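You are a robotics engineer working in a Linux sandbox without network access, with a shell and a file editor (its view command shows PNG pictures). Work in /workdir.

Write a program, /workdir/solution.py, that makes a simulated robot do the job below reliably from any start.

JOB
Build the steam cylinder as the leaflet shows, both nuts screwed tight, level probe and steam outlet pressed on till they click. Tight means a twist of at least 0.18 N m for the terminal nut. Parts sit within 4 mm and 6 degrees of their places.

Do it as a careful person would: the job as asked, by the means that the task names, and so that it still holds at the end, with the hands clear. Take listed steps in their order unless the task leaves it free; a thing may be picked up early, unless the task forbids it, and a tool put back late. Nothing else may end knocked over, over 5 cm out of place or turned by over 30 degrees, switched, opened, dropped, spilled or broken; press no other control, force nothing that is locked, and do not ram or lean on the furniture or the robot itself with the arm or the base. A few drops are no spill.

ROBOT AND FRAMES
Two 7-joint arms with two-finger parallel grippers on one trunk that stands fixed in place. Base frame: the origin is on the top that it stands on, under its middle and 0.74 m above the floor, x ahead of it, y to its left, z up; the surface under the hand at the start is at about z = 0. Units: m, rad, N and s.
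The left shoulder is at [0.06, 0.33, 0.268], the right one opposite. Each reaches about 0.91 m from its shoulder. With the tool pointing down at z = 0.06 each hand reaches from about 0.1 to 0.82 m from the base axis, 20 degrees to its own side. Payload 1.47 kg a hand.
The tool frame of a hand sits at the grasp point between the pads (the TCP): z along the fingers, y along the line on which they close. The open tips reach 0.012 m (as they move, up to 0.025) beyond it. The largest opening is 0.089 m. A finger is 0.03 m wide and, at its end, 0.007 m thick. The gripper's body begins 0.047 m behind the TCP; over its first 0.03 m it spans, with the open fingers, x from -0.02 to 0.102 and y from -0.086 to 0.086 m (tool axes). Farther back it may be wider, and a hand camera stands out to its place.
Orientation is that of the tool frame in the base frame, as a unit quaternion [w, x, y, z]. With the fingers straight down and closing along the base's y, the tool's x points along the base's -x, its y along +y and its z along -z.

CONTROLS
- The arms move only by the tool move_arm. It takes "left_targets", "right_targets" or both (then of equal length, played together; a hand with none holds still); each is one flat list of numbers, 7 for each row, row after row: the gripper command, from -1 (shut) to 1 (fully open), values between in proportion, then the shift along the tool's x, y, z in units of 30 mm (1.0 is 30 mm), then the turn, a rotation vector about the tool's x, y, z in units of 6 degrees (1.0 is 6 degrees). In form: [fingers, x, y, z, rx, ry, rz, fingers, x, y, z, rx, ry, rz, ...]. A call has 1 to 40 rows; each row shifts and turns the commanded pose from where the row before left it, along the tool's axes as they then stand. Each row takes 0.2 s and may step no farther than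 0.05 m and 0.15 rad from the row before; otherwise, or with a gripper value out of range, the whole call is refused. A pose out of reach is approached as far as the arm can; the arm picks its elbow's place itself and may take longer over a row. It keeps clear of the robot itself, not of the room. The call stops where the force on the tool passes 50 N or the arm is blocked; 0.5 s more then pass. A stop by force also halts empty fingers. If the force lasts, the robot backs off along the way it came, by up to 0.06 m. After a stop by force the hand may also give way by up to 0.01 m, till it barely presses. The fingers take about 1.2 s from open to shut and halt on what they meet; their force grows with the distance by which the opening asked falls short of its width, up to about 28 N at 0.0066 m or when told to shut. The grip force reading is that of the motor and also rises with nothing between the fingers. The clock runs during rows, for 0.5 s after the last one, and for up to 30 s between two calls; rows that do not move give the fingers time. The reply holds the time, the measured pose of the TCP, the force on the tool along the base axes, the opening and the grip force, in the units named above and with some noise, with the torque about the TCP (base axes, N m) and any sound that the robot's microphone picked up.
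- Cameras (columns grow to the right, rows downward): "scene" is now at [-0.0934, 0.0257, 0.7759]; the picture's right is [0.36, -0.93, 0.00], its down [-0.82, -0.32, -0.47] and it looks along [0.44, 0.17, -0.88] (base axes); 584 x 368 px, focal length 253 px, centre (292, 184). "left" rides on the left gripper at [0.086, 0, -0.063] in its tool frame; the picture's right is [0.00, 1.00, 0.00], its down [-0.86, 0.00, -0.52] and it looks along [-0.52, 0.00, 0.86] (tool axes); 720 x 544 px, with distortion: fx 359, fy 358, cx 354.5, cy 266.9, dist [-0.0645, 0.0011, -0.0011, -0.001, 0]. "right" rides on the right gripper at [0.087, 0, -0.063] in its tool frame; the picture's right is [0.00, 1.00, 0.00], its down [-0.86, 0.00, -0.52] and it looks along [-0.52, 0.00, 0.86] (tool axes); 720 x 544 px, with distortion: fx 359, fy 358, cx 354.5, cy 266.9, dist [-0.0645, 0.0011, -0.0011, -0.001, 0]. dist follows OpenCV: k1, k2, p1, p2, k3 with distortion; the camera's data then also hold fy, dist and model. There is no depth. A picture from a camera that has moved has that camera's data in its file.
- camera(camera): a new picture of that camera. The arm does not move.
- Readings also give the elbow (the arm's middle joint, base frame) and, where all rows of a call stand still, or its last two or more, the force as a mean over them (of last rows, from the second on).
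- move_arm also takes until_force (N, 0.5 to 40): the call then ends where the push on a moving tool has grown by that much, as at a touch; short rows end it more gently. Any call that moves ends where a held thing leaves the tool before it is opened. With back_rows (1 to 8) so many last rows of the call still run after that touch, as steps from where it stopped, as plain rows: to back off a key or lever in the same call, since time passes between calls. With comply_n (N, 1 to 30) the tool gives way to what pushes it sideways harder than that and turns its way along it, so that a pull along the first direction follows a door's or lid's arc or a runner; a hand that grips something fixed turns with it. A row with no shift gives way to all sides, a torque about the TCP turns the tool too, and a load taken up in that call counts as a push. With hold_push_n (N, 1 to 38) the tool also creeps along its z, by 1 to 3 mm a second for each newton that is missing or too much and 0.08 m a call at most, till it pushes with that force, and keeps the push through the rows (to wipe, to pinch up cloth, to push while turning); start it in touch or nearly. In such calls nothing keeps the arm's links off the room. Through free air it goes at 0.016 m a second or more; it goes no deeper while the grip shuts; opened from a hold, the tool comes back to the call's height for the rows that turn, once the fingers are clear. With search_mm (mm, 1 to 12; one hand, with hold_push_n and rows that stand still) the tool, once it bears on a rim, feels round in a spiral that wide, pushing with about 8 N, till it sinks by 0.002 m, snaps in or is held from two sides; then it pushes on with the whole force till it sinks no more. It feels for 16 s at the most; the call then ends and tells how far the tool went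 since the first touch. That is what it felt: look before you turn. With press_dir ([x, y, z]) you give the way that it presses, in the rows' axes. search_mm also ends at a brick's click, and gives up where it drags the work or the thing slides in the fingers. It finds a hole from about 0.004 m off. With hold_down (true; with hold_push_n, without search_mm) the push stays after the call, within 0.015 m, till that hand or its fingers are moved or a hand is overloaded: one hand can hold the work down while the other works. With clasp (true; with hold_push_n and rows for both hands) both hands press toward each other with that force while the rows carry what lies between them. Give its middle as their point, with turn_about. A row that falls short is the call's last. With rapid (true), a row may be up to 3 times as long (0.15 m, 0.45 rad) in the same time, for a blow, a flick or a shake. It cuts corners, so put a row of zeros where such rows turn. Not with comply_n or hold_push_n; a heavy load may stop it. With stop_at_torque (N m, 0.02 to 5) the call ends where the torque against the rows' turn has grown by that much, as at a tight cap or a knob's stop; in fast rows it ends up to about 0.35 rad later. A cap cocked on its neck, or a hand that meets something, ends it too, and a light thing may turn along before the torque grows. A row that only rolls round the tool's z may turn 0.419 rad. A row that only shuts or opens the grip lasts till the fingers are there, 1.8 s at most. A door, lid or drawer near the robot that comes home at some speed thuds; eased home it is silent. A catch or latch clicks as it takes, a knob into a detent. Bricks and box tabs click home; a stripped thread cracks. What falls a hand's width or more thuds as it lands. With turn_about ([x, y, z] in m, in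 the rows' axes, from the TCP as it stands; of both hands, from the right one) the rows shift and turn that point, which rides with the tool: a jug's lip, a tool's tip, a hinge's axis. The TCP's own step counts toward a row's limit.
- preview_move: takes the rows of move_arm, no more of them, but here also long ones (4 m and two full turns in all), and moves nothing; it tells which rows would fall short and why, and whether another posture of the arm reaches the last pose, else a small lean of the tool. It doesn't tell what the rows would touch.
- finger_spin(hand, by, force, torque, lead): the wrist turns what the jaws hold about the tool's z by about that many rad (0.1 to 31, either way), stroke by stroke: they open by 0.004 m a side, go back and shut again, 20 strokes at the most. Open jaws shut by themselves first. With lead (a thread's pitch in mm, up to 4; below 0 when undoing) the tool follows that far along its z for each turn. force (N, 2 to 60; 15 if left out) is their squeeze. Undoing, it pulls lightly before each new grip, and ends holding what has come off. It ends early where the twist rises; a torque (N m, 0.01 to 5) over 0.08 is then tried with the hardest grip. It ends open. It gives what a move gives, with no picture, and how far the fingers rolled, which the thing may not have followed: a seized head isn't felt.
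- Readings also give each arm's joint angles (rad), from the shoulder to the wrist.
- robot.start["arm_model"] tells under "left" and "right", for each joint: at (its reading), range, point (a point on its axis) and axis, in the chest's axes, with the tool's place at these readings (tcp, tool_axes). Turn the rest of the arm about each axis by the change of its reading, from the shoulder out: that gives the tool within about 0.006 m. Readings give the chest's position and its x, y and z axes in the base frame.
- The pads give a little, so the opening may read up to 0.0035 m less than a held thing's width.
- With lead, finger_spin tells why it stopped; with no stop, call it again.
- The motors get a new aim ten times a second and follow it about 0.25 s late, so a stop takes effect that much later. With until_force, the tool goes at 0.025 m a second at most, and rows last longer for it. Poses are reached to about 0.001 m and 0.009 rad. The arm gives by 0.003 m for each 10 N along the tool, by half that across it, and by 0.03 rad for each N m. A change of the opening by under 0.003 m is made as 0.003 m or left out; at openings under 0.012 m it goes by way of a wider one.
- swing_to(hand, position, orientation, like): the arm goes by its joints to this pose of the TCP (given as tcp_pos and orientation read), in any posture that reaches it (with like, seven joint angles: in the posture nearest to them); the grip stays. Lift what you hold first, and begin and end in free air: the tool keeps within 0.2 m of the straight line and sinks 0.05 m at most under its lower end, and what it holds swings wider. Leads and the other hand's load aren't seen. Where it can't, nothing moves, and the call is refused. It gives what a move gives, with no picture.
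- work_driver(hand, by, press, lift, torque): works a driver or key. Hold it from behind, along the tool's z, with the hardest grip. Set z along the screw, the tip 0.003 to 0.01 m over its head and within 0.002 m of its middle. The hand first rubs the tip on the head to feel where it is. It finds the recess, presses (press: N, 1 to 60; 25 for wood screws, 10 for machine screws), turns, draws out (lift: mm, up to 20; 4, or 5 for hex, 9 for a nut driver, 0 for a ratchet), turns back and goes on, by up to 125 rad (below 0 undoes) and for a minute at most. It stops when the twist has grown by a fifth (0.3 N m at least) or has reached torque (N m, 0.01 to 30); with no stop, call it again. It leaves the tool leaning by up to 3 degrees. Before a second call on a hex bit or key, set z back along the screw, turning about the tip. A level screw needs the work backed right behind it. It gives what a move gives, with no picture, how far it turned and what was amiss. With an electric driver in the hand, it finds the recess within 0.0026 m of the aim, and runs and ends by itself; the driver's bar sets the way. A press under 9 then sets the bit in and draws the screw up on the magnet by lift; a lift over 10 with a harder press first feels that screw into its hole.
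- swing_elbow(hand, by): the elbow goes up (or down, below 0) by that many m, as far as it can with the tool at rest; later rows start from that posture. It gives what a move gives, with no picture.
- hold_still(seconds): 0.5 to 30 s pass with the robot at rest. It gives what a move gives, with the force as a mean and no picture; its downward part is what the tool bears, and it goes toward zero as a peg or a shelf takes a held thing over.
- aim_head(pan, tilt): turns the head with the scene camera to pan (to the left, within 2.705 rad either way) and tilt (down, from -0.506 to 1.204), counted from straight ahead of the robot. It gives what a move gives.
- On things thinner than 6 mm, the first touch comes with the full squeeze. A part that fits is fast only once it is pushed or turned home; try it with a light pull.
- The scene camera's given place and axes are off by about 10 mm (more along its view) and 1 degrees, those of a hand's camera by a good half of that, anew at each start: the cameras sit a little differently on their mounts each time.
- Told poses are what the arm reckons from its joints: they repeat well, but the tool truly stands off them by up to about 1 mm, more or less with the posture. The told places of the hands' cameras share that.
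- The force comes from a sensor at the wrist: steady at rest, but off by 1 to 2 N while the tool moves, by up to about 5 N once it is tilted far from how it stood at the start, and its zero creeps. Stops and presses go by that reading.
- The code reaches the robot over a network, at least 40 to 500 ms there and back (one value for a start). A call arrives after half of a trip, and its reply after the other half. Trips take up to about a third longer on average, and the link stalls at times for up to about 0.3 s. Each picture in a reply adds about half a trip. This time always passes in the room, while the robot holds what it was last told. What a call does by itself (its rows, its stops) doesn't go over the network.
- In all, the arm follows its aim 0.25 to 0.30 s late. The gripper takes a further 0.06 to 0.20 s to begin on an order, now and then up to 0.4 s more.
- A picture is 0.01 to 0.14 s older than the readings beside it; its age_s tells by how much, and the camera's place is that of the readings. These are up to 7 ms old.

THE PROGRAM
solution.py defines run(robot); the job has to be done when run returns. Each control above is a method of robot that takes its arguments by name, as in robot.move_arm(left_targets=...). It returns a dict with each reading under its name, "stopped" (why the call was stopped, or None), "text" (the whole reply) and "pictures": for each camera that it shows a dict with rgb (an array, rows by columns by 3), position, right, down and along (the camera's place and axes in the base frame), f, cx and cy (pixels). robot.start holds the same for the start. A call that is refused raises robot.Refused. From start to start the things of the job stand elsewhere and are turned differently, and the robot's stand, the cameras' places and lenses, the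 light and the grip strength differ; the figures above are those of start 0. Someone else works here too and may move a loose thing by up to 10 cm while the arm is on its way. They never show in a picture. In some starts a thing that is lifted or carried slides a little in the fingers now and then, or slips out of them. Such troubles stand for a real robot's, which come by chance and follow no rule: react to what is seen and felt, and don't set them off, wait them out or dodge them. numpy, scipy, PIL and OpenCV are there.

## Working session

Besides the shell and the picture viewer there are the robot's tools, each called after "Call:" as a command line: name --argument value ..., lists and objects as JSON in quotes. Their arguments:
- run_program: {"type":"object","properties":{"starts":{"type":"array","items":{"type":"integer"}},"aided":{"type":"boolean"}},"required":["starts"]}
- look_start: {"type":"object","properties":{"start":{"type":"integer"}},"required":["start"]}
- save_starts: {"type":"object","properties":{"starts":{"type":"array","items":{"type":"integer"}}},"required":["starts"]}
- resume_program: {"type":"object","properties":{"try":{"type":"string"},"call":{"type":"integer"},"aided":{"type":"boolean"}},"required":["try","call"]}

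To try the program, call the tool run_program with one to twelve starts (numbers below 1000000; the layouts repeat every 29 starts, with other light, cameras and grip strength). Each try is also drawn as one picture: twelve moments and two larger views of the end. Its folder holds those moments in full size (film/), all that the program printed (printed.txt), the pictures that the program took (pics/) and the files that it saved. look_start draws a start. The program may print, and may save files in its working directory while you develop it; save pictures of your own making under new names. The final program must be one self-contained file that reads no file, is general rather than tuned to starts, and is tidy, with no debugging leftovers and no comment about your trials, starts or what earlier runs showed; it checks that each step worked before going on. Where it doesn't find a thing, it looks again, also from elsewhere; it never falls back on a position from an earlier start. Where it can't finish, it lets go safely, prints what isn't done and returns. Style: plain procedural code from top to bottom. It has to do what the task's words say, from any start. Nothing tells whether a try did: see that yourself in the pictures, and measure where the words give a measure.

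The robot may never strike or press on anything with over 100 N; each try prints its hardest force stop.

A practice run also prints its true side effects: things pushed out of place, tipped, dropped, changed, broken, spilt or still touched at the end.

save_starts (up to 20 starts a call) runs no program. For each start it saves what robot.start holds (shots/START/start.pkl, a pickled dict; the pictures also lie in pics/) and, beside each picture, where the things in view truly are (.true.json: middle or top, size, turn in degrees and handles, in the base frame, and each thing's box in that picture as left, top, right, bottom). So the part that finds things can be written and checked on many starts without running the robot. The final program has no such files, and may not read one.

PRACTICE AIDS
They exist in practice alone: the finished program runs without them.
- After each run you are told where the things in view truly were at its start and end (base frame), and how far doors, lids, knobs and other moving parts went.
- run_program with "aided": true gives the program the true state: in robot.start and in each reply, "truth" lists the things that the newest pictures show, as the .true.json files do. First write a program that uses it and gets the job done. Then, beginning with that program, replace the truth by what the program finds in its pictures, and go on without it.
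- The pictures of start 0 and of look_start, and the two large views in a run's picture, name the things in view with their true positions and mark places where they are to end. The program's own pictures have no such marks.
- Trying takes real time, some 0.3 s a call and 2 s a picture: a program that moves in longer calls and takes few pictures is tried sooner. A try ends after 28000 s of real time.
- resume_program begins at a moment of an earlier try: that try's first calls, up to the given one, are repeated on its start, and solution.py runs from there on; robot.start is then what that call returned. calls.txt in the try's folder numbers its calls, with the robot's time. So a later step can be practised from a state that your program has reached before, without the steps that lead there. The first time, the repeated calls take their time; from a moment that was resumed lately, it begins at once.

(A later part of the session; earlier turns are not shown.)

View /workdir/v/a.png

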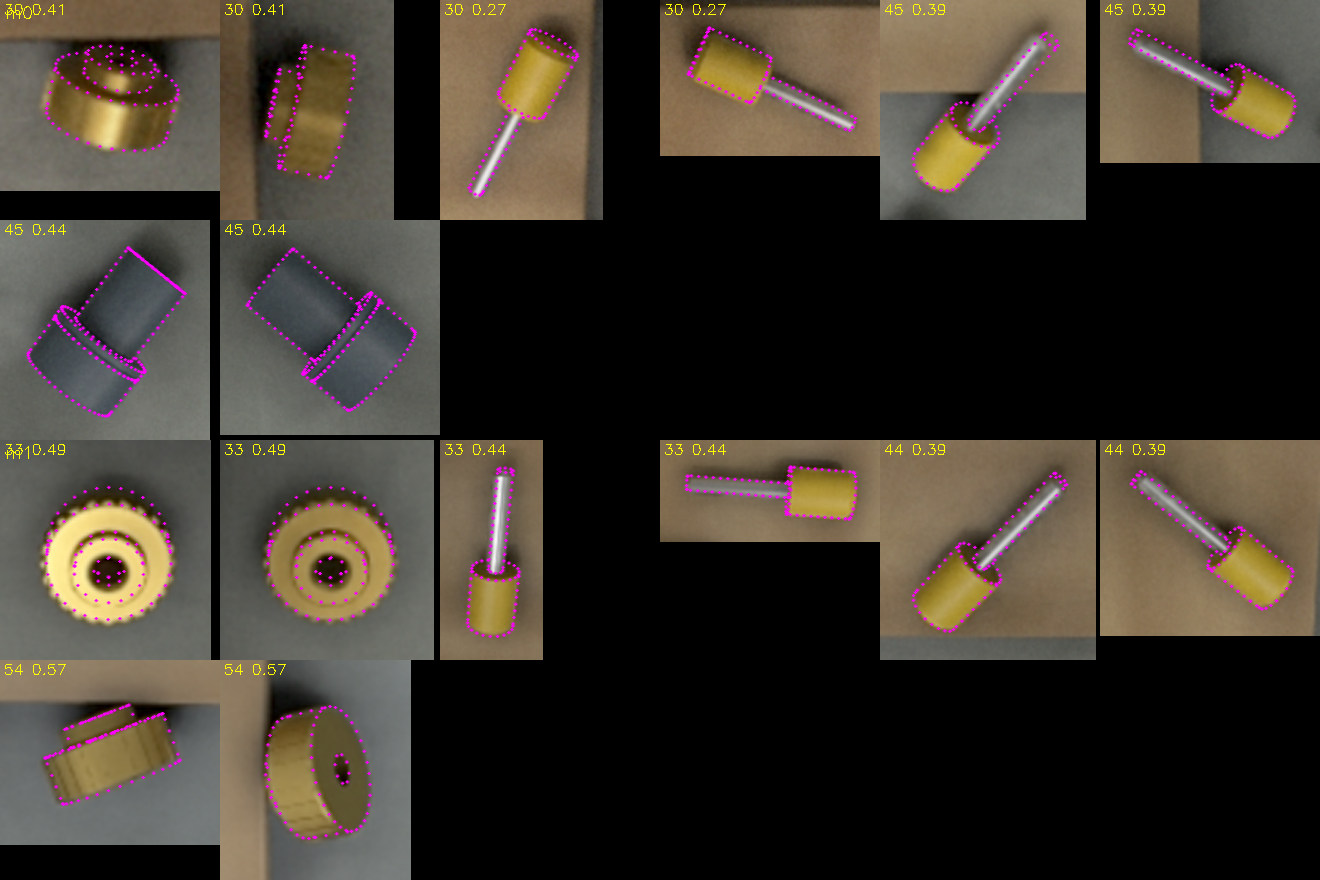

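```bash
cd /workdir; ls; wc -l src/*.py; cat src/a_head.py src/b_motion.py
```

```text
__pycache__
a.txt
b.txt
cal.pkl
calL0.npy
dev.py
dev2.py
devk.py
m1.pkl
m1.py
m2.pkl
m2.py
meas.py
mont.py
off.py
pics
runs
shots
solution.py
src
st.pkl
st30.pkl
st33.pkl
st36.pkl
st39.pkl
st40.pkl
st44.pkl
st45.pkl
st54.pkl
start0
t1.py
t10.py
t11.py
t2.py
t3.py
t4.py
t5.py
t6.py
t7.py
t8.py
t8h.py
t9.py
t_ik.py
tab.py
v
   81 src/a_head.py
  152 src/b_motion.py
   98 src/c_solids.py
   68 src/d_kit.py
  164 src/e_vision.py
  183 src/f_find.py
  209 src/g_plan.py
  955 total
"""Builds the steam cylinder from its kit, in the order of the leaflet.

Lengths are in metres and poses are 4 x 4 matrices in the base frame. Every part is
described by a few tubes and boxes; these serve both to measure its pose from the
edges in the hand cameras' pictures and to keep the grippers clear of it.
"""
from functools import lru_cache
from itertools import accumulate, islice, product

import cv2
import numpy as np
from scipy.ndimage import map_coordinates
from scipy.spatial.transform import Rotation

HANDS = ("left", "right")
UP = np.array([0.0, 0.0, 1.0])
FULL_OPENING = 0.0889

ROBOT = {}    # the robot, its arm model and its newest readings
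AIM = {}      # commanded pose of each hand
OPENING = {}  # commanded opening of each hand


class Trouble(Exception):
    """A step did not go as planned."""


# ---------------------------------------------------------------- poses

def shift(x=0.0, y=0.0, z=0.0):
    pose = np.eye(4)
    pose[:3, 3] = x, y, z
    return pose


def turn(vector):
    pose = np.eye(4)
    pose[:3, :3] = cv2.Rodrigues(np.array(vector, float))[0]
    return pose


def about_z(degrees):
    return turn([0, 0, np.radians(degrees)])


def about_y(degrees):
    return turn([0, np.radians(degrees), 0])


def turn_vector(matrix):
    return cv2.Rodrigues(matrix[:3, :3])[0].ravel()


def inverse(pose):
    return np.linalg.inv(pose)


def apply(pose, points):
    return np.asarray(points) @ pose[:3, :3].T + pose[:3, 3]


def unit(vectors):
    return vectors / np.maximum(np.linalg.norm(vectors, axis=-1, keepdims=True), 1e-12)


def heading(vector):
    return np.degrees(np.arctan2(vector[1], vector[0]))


def tilt(pose):
    return np.degrees(np.arccos(np.clip(pose[2, 2], -1, 1)))


def wrapped(degrees, period=360):
    return (degrees + period / 2) % period - period / 2


def hand_pose(point, yaw, lean=0.0):
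    """Fingers down at point, the camera looking towards yaw; lean swings the fingers that way."""
    return shift(*point) @ about_z(yaw) @ about_y(180 - lean)


# ---------------------------------------------------------------- arms

def call(control, **arguments):
    reply = getattr(ROBOT["robot"], control)(**arguments)
    ROBOT["now"].update(reply)
    return reply


def reading(hand, name):
    return ROBOT["now"][hand + "_" + name]


def tool_pose(hand):
    w, x, y, z = reading(hand, "orientation")
    pose = shift(*reading(hand, "tcp_pos"))
    pose[:3, :3] = Rotation.from_quat([x, y, z, w]).as_matrix()
    return pose


def arm_model(told):
    """The arm in the base frame, with each joint as a twist matrix."""
    model = {key: np.array(value, float) for key, value in told.items()}
    model["point"] += ROBOT["now"]["chest position"]
    model["tool"] = shift(*(model["tcp"] + ROBOT["now"]["chest position"]))
    model["tool"][:3, :3] = model["tool_axes"].T
    model["twists"] = np.zeros((7, 4, 4))
    model["twists"][:, :3, :3] = np.cross(np.eye(3), model["axis"][:, None])
    model["twists"][:, :3, 3] = np.cross(model["point"], model["axis"])
    return model


def arm_chain(model, joints):
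    """For each link the pose that takes it from where the model has it to where these angles put it."""
    change, twists = (joints - model["at"])[:, None, None], model["twists"]
    steps = np.eye(4) + np.sin(change) * twists + (1 - np.cos(change)) * twists @ twists
    return np.array(list(accumulate(steps, np.matmul)))


def solve_arm(model, goal, elbow):
    """Joint angles that put the tool at goal with the third joint at elbow, or None."""
    outward = apply(goal, [0, 0, -0.2]) - model["point"][0]
    joints = np.array([np.radians(heading(outward)), 0.2, elbow, 1.6, 0, 1.3, 0])
    moving = [0, 1, 3, 4, 5, 6]
    for count in range(20):
        links = arm_chain(model, joints)
        tool, twists = links[6] @ model["tool"], links @ model["twists"] @ inverse(links)
        axes = twists[:, [2, 0, 1], [1, 2, 0]]
        error = np.concatenate([goal[:3, 3] - tool[:3, 3], 0.3 * turn_vector(goal @ inverse(tool))])
        if count == 0:
            joints[6] = error[3:] @ axes[6] / 0.3
        elif np.linalg.norm(error) < 3e-4:
            return wrapped(joints, 2 * np.pi)
        else:
            jacobian = np.hstack([(twists @ tool[:, 3])[:, :3], 0.3 * axes])[moving]
            step = np.linalg.solve(jacobian @ jacobian.T + 2e-5 * np.eye(6), jacobian @ error)
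            joints[moving] += step * min(1, 0.5 / max(abs(step).max(), 1e-9))
    return None


def posture(hand, goal):
    """Joint angles that reach goal with the elbow up and well inside the limits, or None."""
    model = ROBOT["arms"][hand]
    for elbow in (0, 0.5, -0.5):
        joints = solve_arm(model, goal, elbow)
        if joints is None or joints[3] < 0.55:
            return None
        if (joints > model["range"][:, 0] + 0.08).all() and (joints < model["range"][:, 1] - 0.08).all() and joints[5] > 0.2:
            return joints
    return None


def rows_between(hand, start, goal, step):
    travel = goal[:3, 3] - start[:3, 3]
    spin = turn_vector(inverse(start) @ goal)
    count = max(1, np.ceil(np.linalg.norm(travel) / step), np.ceil(np.linalg.norm(spin) / 0.13))
    count = int(min(count, 40))
    fingers = np.clip(2 * OPENING[hand] / FULL_OPENING - 1, -1, 1)
    rows = []
    for k in range(count):
        axes = (start @ turn(spin * k / count))[:3, :3]
        rows += [fingers, *(axes.T @ travel / count / 0.03), *(spin / count / np.radians(6))]
    return [float(value) for value in rows]


def reachable(hand, goal):
    rows = rows_between(hand, AIM[hand], goal, 0.04)
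    return "every row is in reach" in ROBOT["robot"].preview_move(**{hand + "_targets": rows})["text"]


def move(hand, goal, step=0.03, **options):
    """Moves in a straight line. With options, a stop is left for the caller to judge."""
    start = AIM[hand]
    reply = call("move_arm", **{hand + "_targets": rows_between(hand, start, goal, step)}, **options)
    reached = tool_pose(hand)
    short = "out of reach" in reply["text"]
    if reply["stopped"] and "until_force" in options and not short:
        way = unit(goal[:3, 3] - start[:3, 3])
        AIM[hand] = shift(*(way * (way @ (reached[:3, 3] - goal[:3, 3])))) @ goal
    elif reply["stopped"] or short or "hold_push_n" in options:
        AIM[hand] = reached
    else:
        AIM[hand] = goal
    if short or (reply["stopped"] and not options):
        raise Trouble("the %s hand was stopped: %s" % (hand, reply["stopped"] or "out of reach"))
    return reply


def rise(hand, height, step=0.03, **options):
    return move(hand, shift(z=height) @ AIM[hand], step, **options)


def settle(hand, goal):
    """Moves to goal and trims away what the joints' friction leaves."""
    move(hand, goal, 0.015)
    for _ in range(3):
        error = goal[:3, 3] - tool_pose(hand)[:3, 3]
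        if np.linalg.norm(error[:2]) < 0.0003:
            break
        move(hand, shift(*(0.7 * error)) @ AIM[hand])


def jaws(hand, opening):
    OPENING[hand] = opening
    move(hand, AIM[hand])
    return reading(hand, "gripper_width")


def swing(hand, goal):
    """Goes by the joints to goal, through free air. False if the arm cannot take that pose."""
    joints = posture(hand, goal)
    if joints is None:
        return False
    x, y, z, w = Rotation.from_matrix(goal[:3, :3]).as_quat().tolist()
    try:
        reply = call("swing_to", hand=hand, position=goal[:3, 3].tolist(), orientation=[w, x, y, z],
                     like=joints.tolist())
    except ROBOT["robot"].Refused:
        return False
    AIM[hand] = tool_pose(hand) if reply["stopped"] else goal
    if reply["stopped"]:
        raise Trouble("the %s hand was stopped: %s" % (hand, reply["stopped"]))
    return True


def connect(robot):
    ROBOT.update(robot=robot, now=dict(robot.start), arms={})
    for hand in HANDS:
        ROBOT["arms"][hand] = arm_model(robot.start["arm_model"][hand])
        AIM[hand] = tool_pose(hand)
        OPENING[hand] = reading(hand, "gripper_width")
```

```bash
cd /workdir; cat src/c_solids.py src/d_kit.py
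```

```text
# ---------------------------------------------------------------- solids

def tube(radius, bottom, top, hole=0, x=0, y=0, edges=True):
    """An upright tube, given in mm. Without edges it only hides and blocks."""
    return {"round": True, "edges": edges, "centre": np.array([x, y, (bottom + top) / 2]) / 1000,
            "size": np.array([radius, radius, (top - bottom) / 2]) / 1000, "hole": hole / 1000}


def box(x0, x1, y0, y1, z0, z1, edges=True):
    """A box, given in mm."""
    low, high = np.array([x0, y0, z0]) / 1000, np.array([x1, y1, z1]) / 1000
    return {"round": False, "edges": edges, "centre": (low + high) / 2, "size": abs(high - low) / 2}


def distance_to(solid, points):
    """Distance of points from a solid; below zero inside it."""
    local = points - solid["centre"]
    if solid["round"]:
        radial = np.hypot(local[:, 0], local[:, 1])
        side = radial - solid["size"][0]
        if solid["hole"]:
            side = np.maximum(side, solid["hole"] - radial)
        beyond = np.c_[side, abs(local[:, 2]) - solid["size"][2]]
    else:
        beyond = abs(local) - solid["size"]
    return np.linalg.norm(np.maximum(beyond, 0), axis=1) + np.minimum(beyond.max(axis=1), 0)


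def hidden_by(solid, points, eye):
    """Which of the points the solid hides from the eye."""
    local, ray = points - solid["centre"], eye - points + 1e-9
    size = solid["size"] - 0.00015
    near, far = (-size - local) / ray, (size - local) / ray
    first, last = np.maximum(np.minimum(near, far).max(axis=1), 0), np.minimum(np.maximum(near, far).min(axis=1), 1)
    if not solid["round"] or not (first < last).any():
        return first < last
    square = (ray[:, :2] ** 2).sum(axis=1)
    middle = -(local[:, :2] * ray[:, :2]).sum(axis=1) / square
    miss = (local[:, :2] ** 2).sum(axis=1) / square - middle ** 2
    outer = np.sqrt(np.maximum(size[0] ** 2 / square - miss, 0))
    inner = np.sqrt(np.maximum((solid["hole"] + 0.00015) ** 2 / square - miss, 0)) * (solid["hole"] > 0)
    first, last = np.maximum(first, middle - outer), np.minimum(last, middle + outer)
    return (first < last) & ((first < middle - inner) | (last > middle + inner))


def edges_of(solid, spacing, eye=None):
    """Points along a solid's edges and their directions, with a tube's outline as seen from eye."""
    size, curves = solid["size"], []

    def line(middle, axis):
        count = int(np.clip(2 * size[axis] / spacing, 1, 60))
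        direction = np.tile(np.eye(3)[axis], (count, 1))
        curves.append((middle + direction * size[axis] * ((2 * np.arange(count) + 1) / count - 1)[:, None], direction))

    if solid["round"]:
        for radius in filter(None, (size[0], solid["hole"])):
            angle = np.linspace(0, 2 * np.pi, int(np.clip(6.3 * radius / spacing, 8, 100)), endpoint=False)
            spoke = np.c_[np.cos(angle), np.sin(angle), 0 * angle]
            along = np.c_[-spoke[:, 1], spoke[:, 0], 0 * angle]
            curves += [(radius * spoke + side * size[2] * UP, along) for side in (-1, 1)]
        if eye is None:
            angles = np.linspace(0, 2 * np.pi, int(np.clip(6.3 * size[0] / spacing, 4, 40)), endpoint=False)
        else:
            towards = eye - solid["centre"]
            spread = np.arccos(min(1, size[0] / max(np.hypot(*towards[:2]), 1e-9)))
            angles = np.radians(heading(towards)) + np.array([-spread, spread] if spread else [])
        for angle in angles:
            line(size[0] * np.array([np.cos(angle), np.sin(angle), 0]), 2)
    else:
        for axis in range(3):
            for signs in ((0, -1, -1), (0, -1, 1), (0, 1, -1), (0, 1, 1)):
                line(size * np.roll(signs, axis), axis)
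    points, directions = map(np.vstack, zip(*curves))
    return points + solid["centre"], directions


def finger_reach(opening):
    """How far the fingertips stand beyond the TCP; they move on an arc."""
    return np.sqrt(0.055 ** 2 - (opening / 2 - 0.009) ** 2) - 0.03004


def fingers(opening, closing_to=None):
    """Both fingers in the tool's frame; with closing_to, the room that they sweep."""
    narrow = opening if closing_to is None else closing_to
    inner, outer, tip = 500 * narrow, 500 * opening, 1000 * finger_reach(narrow)
    solids = []
    for side in (-1, 1):
        solids += [box(-15, 15, side * inner, side * (outer + 7), tip - 10, tip),
                   box(-15, 15, side * inner, side * (outer + 13), tip - 44, tip - 10),
                   box(-15, 15, side * (inner + 2), side * (outer + 26), tip - 56, tip - 44),
                   box(-15, 15, side * (inner + 2), side * (outer + 47), -92, tip - 56)]
    return solids


HAND_BODY = [box(-25, 25, -53, 53, -80, -44), box(-37, 37, -53, 53, -150, -80), box(-54, -30, -16, 16, -120, -78),
             box(66, 104, -16, 16, -98, -53), box(30, 66, -8, 8, -125, -78), tube(54, -178, -150), tube(42, -290, -178)]


# ---------------------------------------------------------------- the kit

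BOARD_TOP = 0.012
ELECTRODE_STANDS = ((0.075, -0.162, 0.11), (0.075, -0.227, 0.11))

# Solids in mm. The board and the shell count z from the table, each part from its own bottom.
SOLIDS = {
    "board": [box(-170, 170, -420, 420, 0, 12), tube(11, 12, 48, x=-35, y=-290)]
    + [box(33, 117, y - 9.5, y + 9.5, 12, 50) for y in (-162, -227)]
    + [box(-164, -6, y - 5, y + 5, 12, 22) for y in (165, 215)]
    + [box(-146, -114, y - 4, y + 4, 12, 22) for y in (-30, 30)]
    + [tube(7, 12, 21, x=-35, y=y) for y in (-160, -220)]
    + [box(-80, 80, -80, 80, 12, 20, edges=False)],
    "shell": [tube(80.7, 133, 149, hole=76.1), tube(76.4, 131, 137.4, hole=68), tube(18.9, 24, 43.2, hole=15.7),
              box(-34.5, 34.5, 44.1, 56, 24, 53.5), box(-34.5, 34.5, -56, -44.1, 24, 53.5),
              tube(74, 12, 132, hole=67.5, edges=False), tube(68, 12, 24, edges=False)],
    "strainer": [tube(15.1, 0, 85.5), tube(6.4, 85.5, 107)],
    "electrode": [tube(6.7, 86, 117.2), tube(2.85, 117.2, 160), box(-1, 1, -30, 30, 0, 86)],
    "bar": [box(-13, 13, -63, 63, 0, 10)] + [tube(9.4, 9.9, 10, y=y) for y in (-50, 0, 50)],
    "gasket": [tube(75.5, 0, 4.9, hole=68.8)],
    "lid": [tube(75.6, 0, 5.6), tube(12, 5.6, 24, hole=8.8), tube(8.9, 5.6, 13.7, hole=4.8, x=-48)]
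    + [tube(10.8, 5.6, 19.6, hole=3.4, y=y) for y in (-50, 50)],
    "washer": [tube(12, 0, 4.7, hole=3.7)],
    "nut": [tube(12.8, 4, 14, hole=3.05), tube(7, 0, 4, hole=3.05)],
    "probe": [tube(8, 34.5, 55.8), tube(2.4, 0.3, 34.5)],
    "outlet": [tube(16.9, 15, 18.5, hole=8.5), tube(16.7, 0, 15, hole=13.2), tube(11.4, 18.5, 45.8, hole=8.5)],
}

SYMMETRY = {"bar": 180, "electrode": 180, "lid": 360}  # the other parts are round

# Colour against the shell's white, as ranges of log(red / green), log(blue / green) and log(green).
COLOURS = {
    "strainer": ((-2.0, -0.3), (-2.0, -0.15), (-3.0, 0.3)),
    "bar": ((0.38, 0.72), (-2.0, -0.38), (-1.3, 0.1)),
    "gasket": ((0.55, 2.0), (-0.45, 0.1), (-2.2, -0.3)),
    "lid": ((-0.07, 0.07), (-0.07, 0.07), (-0.36, 0.6)),
    "washer": ((-0.1, 0.12), (-0.08, 0.2), (-2.8, -1.05)),
    "nut": ((0.05, 0.42), (-1.5, -0.5), (-2.0, 0.6)),
    "probe": ((0.05, 0.42), (-5.0, -0.75), (-1.6, 0.5)),
    "outlet": ((-0.4, -0.04), (0.06, 0.4), (-3.0, -0.4)),
}

# Inner and outer radius of the patch of colour that a part makes from above.
PATCHES = {"strainer": (0, 0.018), "bar": (0, 0.05), "gasket": (0.066, 0.078), "lid": (0, 0.072),
           "washer": (0, 0.012), "nut": (0, 0.012), "probe": (0, 0.01), "outlet": (0, 0.018)}

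# How a part can lie, as tilt and the step in which to try headings; then the tilts it takes across an edge.
RESTS = {
    "strainer": (((0, 360), (90, 6)), ()),
    "electrode": (((94, 5),), ()),
    "bar": (((0, 5),), ()),
    "gasket": (((0, 360),), ()),
    "lid": (((0, 6),), ()),
    "washer": (((0, 360),), ()),
    "nut": (((0, 360), (180, 360), (90, 20)), ((62, 20), (118, 20), (25, 30), (155, 30))),
    "probe": (((90, 10),), ((77, 10), (103, 10))),
    "outlet": (((101, 12), (0, 360), (180, 360)), ((77, 12), (125, 12))),
}


# The leaflet's order: each part with the place of its bottom in the cylinder's frame, in mm, and its turn.
STEPS = [("strainer", 0, 0, 24, 0), ("electrode", 0, 50, 24, 90), ("electrode", 0, -50, 24, 90), ("bar", 0, 0, 112, 0),
         ("gasket", 0, 0, 137, 0), ("lid", 0, 0, 142, 0), ("washer", 0, 50, 162, 0), ("washer", 0, -50, 162, 0),
         ("nut", 0, 50, 167, 0), ("nut", 0, -50, 167, 0), ("probe", -48, 0, 122, 0), ("outlet", 0, 0, 150, 0)]

# How high above its place a part is let go.
LET_GO = {"gasket": 0.0115, "nut": 0.006, "probe": 0.023, "outlet": 0.001}
```

```bash
cd /workdir; cat src/e_vision.py src/f_find.py
```

```text
# ---------------------------------------------------------------- measuring in pictures

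MOUNT = {hand: np.eye(4) for hand in HANDS}  # true camera pose in the frame of the told one
WHITE = {}                                   # the shell's colour as each camera sees it


def edge_field(image, blur):
    """For each pixel a complex number: twice the angle of the edge there, and how clear it is."""
    smooth = cv2.GaussianBlur(image, (0, 0), blur)
    across, down = cv2.Sobel(smooth, -1, 1, 0) / 8, cv2.Sobel(smooth, -1, 0, 1) / 8
    xx, yy, xy = (cv2.GaussianBlur(p.sum(axis=2), (0, 0), blur) for p in (across ** 2, down ** 2, across * down))
    floor = (0.035 * smooth.mean(axis=2) + 1.5) ** 2 / blur
    return ((xx - yy + 2j * xy) / (xx + yy + floor)).astype(np.complex64)


def make_view(hand, picture, tool, opening):
    told = shift(*picture["position"])
    told[:3, :3] = Rotation.from_matrix(np.array([picture[k] for k in ("right", "down", "along")]).T).as_matrix()
    image = picture["rgb"].astype(np.float32)
    return {"hand": hand, "told": told, "tool": tool, "opening": opening, "lens": picture,
            "image": cv2.GaussianBlur(image, (0, 0), 0.7), "sharp": edge_field(image, 0.8), "soft": edge_field(image, 1.6)}


def look(hand):
    picture = call("camera", camera=hand)["pictures"][hand]
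    return make_view(hand, picture, tool_pose(hand), reading(hand, "gripper_width"))


def camera_pose(view):
    return view["told"] @ MOUNT[view["hand"]]


def project(view, points):
    """Pixels of points given in the camera's frame."""
    lens = view["lens"]
    k1, k2, p1, p2, k3 = lens["dist"]
    depth = np.maximum(points[..., 2], 1e-3)
    x, y = points[..., 0] / depth, points[..., 1] / depth
    square = np.minimum(x * x + y * y, 3)
    gain = 1 + square * (k1 + square * (k2 + square * k3))
    return np.stack([lens["f"] * (x * gain + 2 * p1 * x * y + p2 * (square + 2 * x * x)) + lens["cx"],
                     lens["fy"] * (y * gain + p1 * (square + 2 * y * y) + 2 * p2 * x * y) + lens["cy"]], axis=-1)


def in_picture(view, pixels):
    rows, columns = view["sharp"].shape
    return (pixels[..., 0] > 3) & (pixels[..., 0] < columns - 4) & (pixels[..., 1] > 3) & (pixels[..., 1] < rows - 4)


def in_sight(view, points, others):
    """Which base frame points are neither outside the picture nor behind the fingers or the others."""
    camera = camera_pose(view)
    seen = in_picture(view, project(view, apply(inverse(camera), points)))
    for solids, pose in [(fingers(view["opening"] + 0.0005), view["tool"])] + others:
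        back = inverse(pose)
        local, eye = apply(back, points[seen]), apply(back, camera[:3, 3])
        seen[seen] = ~np.any([hidden_by(solid, local, eye) for solid in solids], axis=0)
    return seen


def outline(view, solids, pose, others):
    """The body's edge points that the view shows, in the body's frame, and the edges' normals in the picture."""
    camera = camera_pose(view)
    eye = apply(inverse(pose), camera[:3, 3])
    spacing = 4 * np.linalg.norm(eye - solids[0]["centre"]) / view["lens"]["f"]
    points, directions = map(np.vstack, zip(*[edges_of(s, spacing, eye) for s in solids if s["edges"]]))
    seen = in_sight(view, apply(pose, points), [(solids, pose)] + others)
    points, directions = points[seen], directions[seen]
    to_camera = inverse(camera) @ pose
    along = unit(project(view, apply(to_camera, points + 1e-4 * directions)) - project(view, apply(to_camera, points)))
    return points, np.c_[-along[:, 1], along[:, 0]]


def sample(image, pixels):
    column, row = np.moveaxis(np.rint(pixels).astype(int), -1, 0)
    return image[np.clip(row, 0, image.shape[0] - 1), np.clip(column, 0, image.shape[1] - 1)]


def colours_at(view, points):
    return sample(view["image"], project(view, apply(inverse(camera_pose(view)), points)))


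def agreement(view, field, pixels, normals):
    """Per point, from -1 to 1: whether the picture has an edge there that runs the same way."""
    return (sample(view[field], pixels) * (normals[:, 0] - 1j * normals[:, 1]) ** 2).real * in_picture(view, pixels)


def scan(views, solids, pose, span, others, plane=np.eye(3)[:2]):
    """Slides the body in the plane, up to span either way, to where its edges match best. Gives score and pose."""
    nearest = min(np.linalg.norm(camera_pose(view)[:3, 3] - pose[:3, 3]) for view in views)
    steps = np.linspace(-span, span, 2 * int(span / (0.008 * nearest)) + 3)
    offsets = np.stack(np.meshgrid(steps, steps), axis=-1).reshape(-1, 2) @ plane
    total, count = 0, 5
    for view in views:
        points, normals = outline(view, solids, pose, others)
        keep = slice(None, None, 1 + len(points) // 150)
        back = inverse(camera_pose(view))
        moved = apply(back @ pose, points[keep]) + (offsets @ back[:3, :3].T)[:, None]
        total = total + agreement(view, "soft", project(view, moved), normals[keep]).sum(axis=1)
        count += len(points[keep])
    best = np.argmax(total)
    return total[best] / count, shift(*offsets[best]) @ pose


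def nearest_edges(view, pixels, normals, reach):
    """How far along each normal the picture's edge lies, and how much to trust it."""
    steps = np.arange(-reach - 1, reach + 1.01, 0.5)
    places = pixels[:, None] + steps[:, None] * normals[:, None]
    profile = np.stack([map_coordinates(view["image"][..., k], [places[..., 1], places[..., 0]], order=1, mode="nearest")
                        for k in range(3)], axis=-1)
    slope = np.linalg.norm(profile[:, 2:] - profile[:, :-2], axis=2)
    before, at, after, steps = slope[:, :-2], slope[:, 1:-1], slope[:, 2:], steps[2:-2]
    merit = np.sqrt(at) * (at > before) * (at >= after) * np.exp(-(steps / reach) ** 2)
    pick = np.arange(len(pixels)), np.argmax(merit, axis=1)
    bend = np.minimum(before[pick] - 2 * at[pick] + after[pick], -1e-6)
    found = steps[pick[1]] + np.clip(0.25 * (before[pick] - after[pick]) / bend, -0.3, 0.3)
    clear = agreement(view, "sharp", pixels + found[:, None] * normals, normals)
    return found, np.maximum(clear, 0) * (merit[pick] > 0)


def adjust(views, things, poses_for, spreads, others, reaches=(5, 3, 2, 2)):
    """Finds the values, each within about its spread of zero, for which the things' edges fit the views.

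    Each thing is a list of solids, and poses_for(values, view) lists their poses. Gives the values and a score up to 1.
    """
    spreads = np.array(spreads, float)
    scaled, score = np.zeros(len(spreads)), 0.0
    for reach in reaches:
        gaps, trusts, slopes = [], [], []
        for view in views:
            back = inverse(camera_pose(view))
            placed = list(zip(things, poses_for(scaled * spreads, view)))
            varied = [poses_for((scaled + 0.01 * way) * spreads, view) for way in np.eye(len(spreads))]
            for k, (solids, pose) in enumerate(placed):
                points, normals = outline(view, solids, pose, others + placed[:k] + placed[k + 1:])
                pixels = project(view, apply(back @ pose, points))
                gap, trust = nearest_edges(view, pixels, normals, reach)
                gaps.append(gap)
                trusts.append(trust)
                slopes.append(np.stack([((project(view, apply(back @ poses[k], points)) - pixels) * normals).sum(axis=1) / 0.01
                                        for poses in varied], axis=1))
        gaps, trusts, slopes = np.concatenate(gaps), np.concatenate(trusts), np.vstack(slopes)
        step = np.zeros(len(spreads))
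        for _ in range(6):
            weights = trusts / (1 + ((gaps - slopes @ step) / (0.3 * reach)) ** 2)
            step = np.linalg.solve((slopes.T * weights) @ slopes + np.eye(len(spreads)), (slopes.T * weights) @ gaps - scaled)
        scaled = scaled + step
        score = (trusts * np.exp(-((gaps - slopes @ step) / 0.9) ** 2)).sum() / (len(gaps) + 5)
    return scaled * spreads, score


def nudge(values):
    """The pose for three shifts and three turns."""
    return shift(*values[:3]) @ turn(values[3:6])


def refine(views, solids, pose, spreads, others, frame=None):
    """Fits a body's pose; spreads are three shifts in mm and three turns in degrees, along the frame's axes."""
    frame = shift(*apply(pose, solids[0]["centre"])) if frame is None else frame
    rest = inverse(frame) @ pose
    spreads = np.r_[np.array(spreads[:3]) / 1000, np.radians(spreads[3:])]
    values, score = adjust(views, [solids], lambda values, view: [frame @ nudge(values) @ rest], spreads, others)
    return score, frame @ nudge(values) @ rest

# ---------------------------------------------------------------- finding the parts

SCENE = {"board": None, "shell": None}  # their poses
BUILT = []   # solids of the cylinder as far as it is built
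LOOSE = []   # the parts still to be fitted: {"kind", "pose"}


def bodies(without=None):
    """Everything known that can hide or obstruct a part, as solids and pose."""
    return [(BUILT, SCENE["shell"]), (SOLIDS["board"], SCENE["board"])] + [
        (SOLIDS[part["kind"]], part["pose"]) for part in LOOSE if part is not without]


def surface(solids, spacing=0.004):
    return np.vstack([edges_of(solid, spacing)[0] for solid in solids])


def middle(kind, pose):
    return apply(pose, SOLIDS[kind][0]["centre"])


def blockers(views, point, reach, without=None):
    """Those solids that lie near enough to the lines of sight to hide something within reach of the point."""
    lines = np.vstack([np.linspace(point, camera_pose(view)[:3, 3], 40) for view in views])
    near = [([solid for solid in solids if distance_to(solid, apply(inverse(pose), lines)).min() < reach + 0.006], pose)
            for solids, pose in bodies(without)]
    return [body for body in near if body[0]]


def coloured(view, kind, points):
    red, green, blue = np.log((colours_at(view, points) + 1) / WHITE[view["hand"]]).T
    return np.all([(value > low) & (value < high)
                   for value, (low, high) in zip((red - green, blue - green, green), COLOURS[kind])], axis=0)


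def colour_share(views, kind, pose, others):
    """How much of the part, if it stood at this pose, would show its colour."""
    core = dict(SOLIDS[kind][0])
    core["size"] = np.maximum(core["size"] - 0.003, 0.001)
    if core["round"] and core["hole"]:
        core["hole"] += 0.003
    points = apply(pose, surface([core]))
    hits = np.concatenate([coloured(view, kind, points[in_sight(view, points, others)]) for view in views])
    return hits.sum() / (len(hits) + 1)


def resting(kind, point, level, part_tilt, part_heading):
    """The pose of a part that rests on this level with its middle over the point."""
    pose = about_z(part_heading) @ about_y(part_tilt)
    lowest = apply(pose, surface(SOLIDS[kind], 0.002))[:, 2].min()
    return shift(*(point[:2] - middle(kind, pose)[:2]), level - lowest) @ pose


def levels_near(point):
    """Heights of the surfaces near the point that a part could rest on."""
    local = apply(inverse(SCENE["board"]), point)
    levels = [solid["centre"][2] + solid["size"][2] for solid in SOLIDS["board"] if solid["edges"]
              and distance_to(solid, np.array([[*local[:2], solid["centre"][2]]]))[0] < 0.03]
    if (abs(local[:2]) > SOLIDS["board"][0]["size"][:2] - 0.02).any():
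        levels.append(0.0)
    return sorted(set(np.round(levels, 4)))


def rests_near(kind, point):
    """Poses in which the part could rest near the point, each with how far its fit may stray in mm and degrees."""
    stands = apply(SCENE["board"], ELECTRODE_STANDS)
    if kind == "electrode" and np.linalg.norm(stands[:, :2] - point[:2], axis=1).min() < 0.012:
        stand = shift(*point[:2], BOARD_TOP) @ about_z(heading(SCENE["board"][:3, 1]))
        return [(stand @ about_y(lean), (3, 3, 0.5, 1, 0.3, 1)) for lean in np.arange(-2.4, 2.5, 0.8)]
    level_rests, edge_rests = RESTS[kind]
    levels, rests, axis = levels_near(point), [], shift(*point[:2])
    for level in levels:
        for part_tilt, step in level_rests + (edge_rests if level < levels[-1] else ()):
            first = resting(kind, point, level, part_tilt, 0)
            spreads = (3, 3, 0.7, 0.1, 0.1, 4) if (part_tilt, step) in level_rests else (3, 3, 2, 5, 5, 5)
            rests += [(axis @ about_z(angle) @ inverse(axis) @ first, spreads) for angle in range(0, SYMMETRY.get(kind, 360), step)]
    return rests


def support_error(kind, pose):
    """How far the part, at this pose, would float above the board and the table or sink into them."""
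    points = apply(inverse(SCENE["board"]) @ pose, surface(SOLIDS[kind], 0.003))
    solids = [solid for solid in SOLIDS["board"] if solid["edges"]]
    return abs(min(points[:, 2].min(), *(distance_to(solid, points).min() for solid in solids)))


def judged(views, kind, fit, others):
    """The score of a fit, lowered where its colour or its support is wrong."""
    score, pose = fit
    if kind != "electrode":
        score *= min(1, 0.3 + 1.4 * colour_share(views, kind, pose, others))
        score *= np.exp(-(max(0, support_error(kind, pose) - 0.0015) / 0.003) ** 2)
    return score, pose


def best(fits):
    return max(fits, key=lambda fit: fit[0])


def identify(views, kind, point, span, without=None):
    """Finds how a part lies within span of the point. Gives score and pose."""
    views = [view for view in views if in_picture(view, project(view, apply(inverse(camera_pose(view)), point)))]
    if not views:
        return 0.0, None
    views = sorted(views, key=lambda view: np.linalg.norm(camera_pose(view)[:3, 3] - point))[:3]
    solids = SOLIDS[kind]
    others = blockers(views, point, span + np.linalg.norm(surface(solids) - solids[0]["centre"], axis=1).max(), without)
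    rough = sorted((scan(views, solids, pose, span, others) + (spreads,) for pose, spreads in rests_near(kind, point)),
                   key=lambda fit: -fit[0])
    likely = sorted((judged(views, kind, fit[:2], others) + fit[2:] for fit in rough[:24]), key=lambda fit: -fit[0])
    return best(judged(views, kind, refine(views, solids, pose, spreads, others), others) for _, pose, spreads in likely[:6])


def patches(views, kind, count):
    """The places on and round the board where the kind's colour is thickest."""
    cell = 0.0025
    x, y = np.meshgrid(np.arange(-0.3, 0.32, cell), np.arange(-0.445, 0.445, cell))
    points = apply(SCENE["board"], np.c_[x.ravel(), y.ravel(), np.full(x.size, 0.024)])
    for view in views:
        view.setdefault("ground", in_sight(view, points, [(SOLIDS["shell"], SCENE["shell"])]))
    votes = sum(coloured(view, kind, points) & view["ground"] for view in views) / (sum(view["ground"] for view in views) + 0.3)
    inner, outer = PATCHES[kind]
    steps = np.arange(-int(1.6 * outer / cell), int(1.6 * outer / cell) + 1) * cell
    radius = np.hypot(steps, steps[:, None])
    inside, around = (radius >= inner) & (radius <= outer), radius > 1.3 * outer
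    strength = cv2.filter2D(votes.reshape(x.shape), -1, inside / inside.sum() - 0.7 * around / around.sum()).ravel()
    found = []
    while len(found) < count and strength.max() > 0.06:
        found.append(points[np.argmax(strength)])
        strength[np.linalg.norm(points - found[-1], axis=1) < 2 * outer] = 0
    return found


def leads(views, kind, count):
    """Scores and poses of what looks like such a part in these views, best first."""
    places = list(apply(SCENE["board"], ELECTRODE_STANDS)) if kind == "electrode" else patches(views, kind, count + 3)
    span = 0.004 if kind == "electrode" else 0.02 if kind in ("strainer", "bar") else 0.012
    found = []
    for score, pose in sorted((identify(views, kind, place, span) for place in places), key=lambda fit: -fit[0]):
        if score > 0.08 and all(np.linalg.norm(middle(kind, pose) - middle(kind, other)) > 0.015 for _, other in found):
            found.append((score, pose))
    return found


def find_shell(views):
    """Searches the whole work area for the shell's rim. Gives score and pose."""
    return best(scan(views, SOLIDS["shell"][:2], shift(x, y), 0.04, [])
                for x in np.arange(0.24, 0.53, 0.07) for y in np.arange(-0.2, 0.45, 0.07))


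def fit_mount(hand, views, names):
    """Adjusts how the camera sits on the hand, together with the named things' places. Gives the score."""
    def poses(values):
        return [SCENE[name] @ nudge([x, y, 0, 0, 0, angle]) for name, (x, y, angle) in zip(names, values[6:].reshape(-1, 3))]

    def poses_for(values, view):
        return camera_pose(view) @ inverse(nudge(values)) @ inverse(camera_pose(view)) @ poses(values)

    spreads = [0.004] * 3 + [0.01] * 3 + [0.003, 0.003, 0.03] * len(names)
    values, score = adjust(views, [SOLIDS[name] for name in names], poses_for, spreads, [], (5, 4, 3, 3, 2, 2))
    MOUNT[hand] = MOUNT[hand] @ nudge(values)
    SCENE.update(zip(names, poses(values)))
    return score


def calibrate(hand, round_views, far_views):
    """Measures the camera's mount, the shell and the board, from views all round the shell and others. Gives the score."""
    rows, places = [], []
    for view in round_views:
        _, pose = best(scan([view], SOLIDS["shell"], shift(z=z) @ SCENE["shell"], 0.024, []) for z in np.linspace(-0.016, 0.016, 9))
        places.append(pose[:3, 3])
        rows.append(np.c_[-camera_pose(view)[:3, :3], np.eye(3)[:, :2]])
    rough = np.linalg.lstsq(np.vstack(rows), np.concatenate(places), rcond=None)[0]
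    MOUNT[hand] = MOUNT[hand] @ shift(*rough[:3])
    SCENE["shell"] = shift(*rough[3:])
    score = fit_mount(hand, round_views, ["shell"])
    _, SCENE["board"] = best(scan(round_views, SOLIDS["board"], SCENE["shell"] @ about_z(angle), 0.006, [(SOLIDS["shell"], SCENE["shell"])])
                             for angle in np.arange(-5, 5.1, 0.5))
    fit_mount(hand, round_views + far_views, ["shell", "board"])
    rim = apply(SCENE["shell"], edges_of(tube(78.4, 148.9, 149), 0.01)[0])
    WHITE[hand] = np.median(np.vstack([colours_at(view, rim) for view in round_views]), axis=0)
    return score
```

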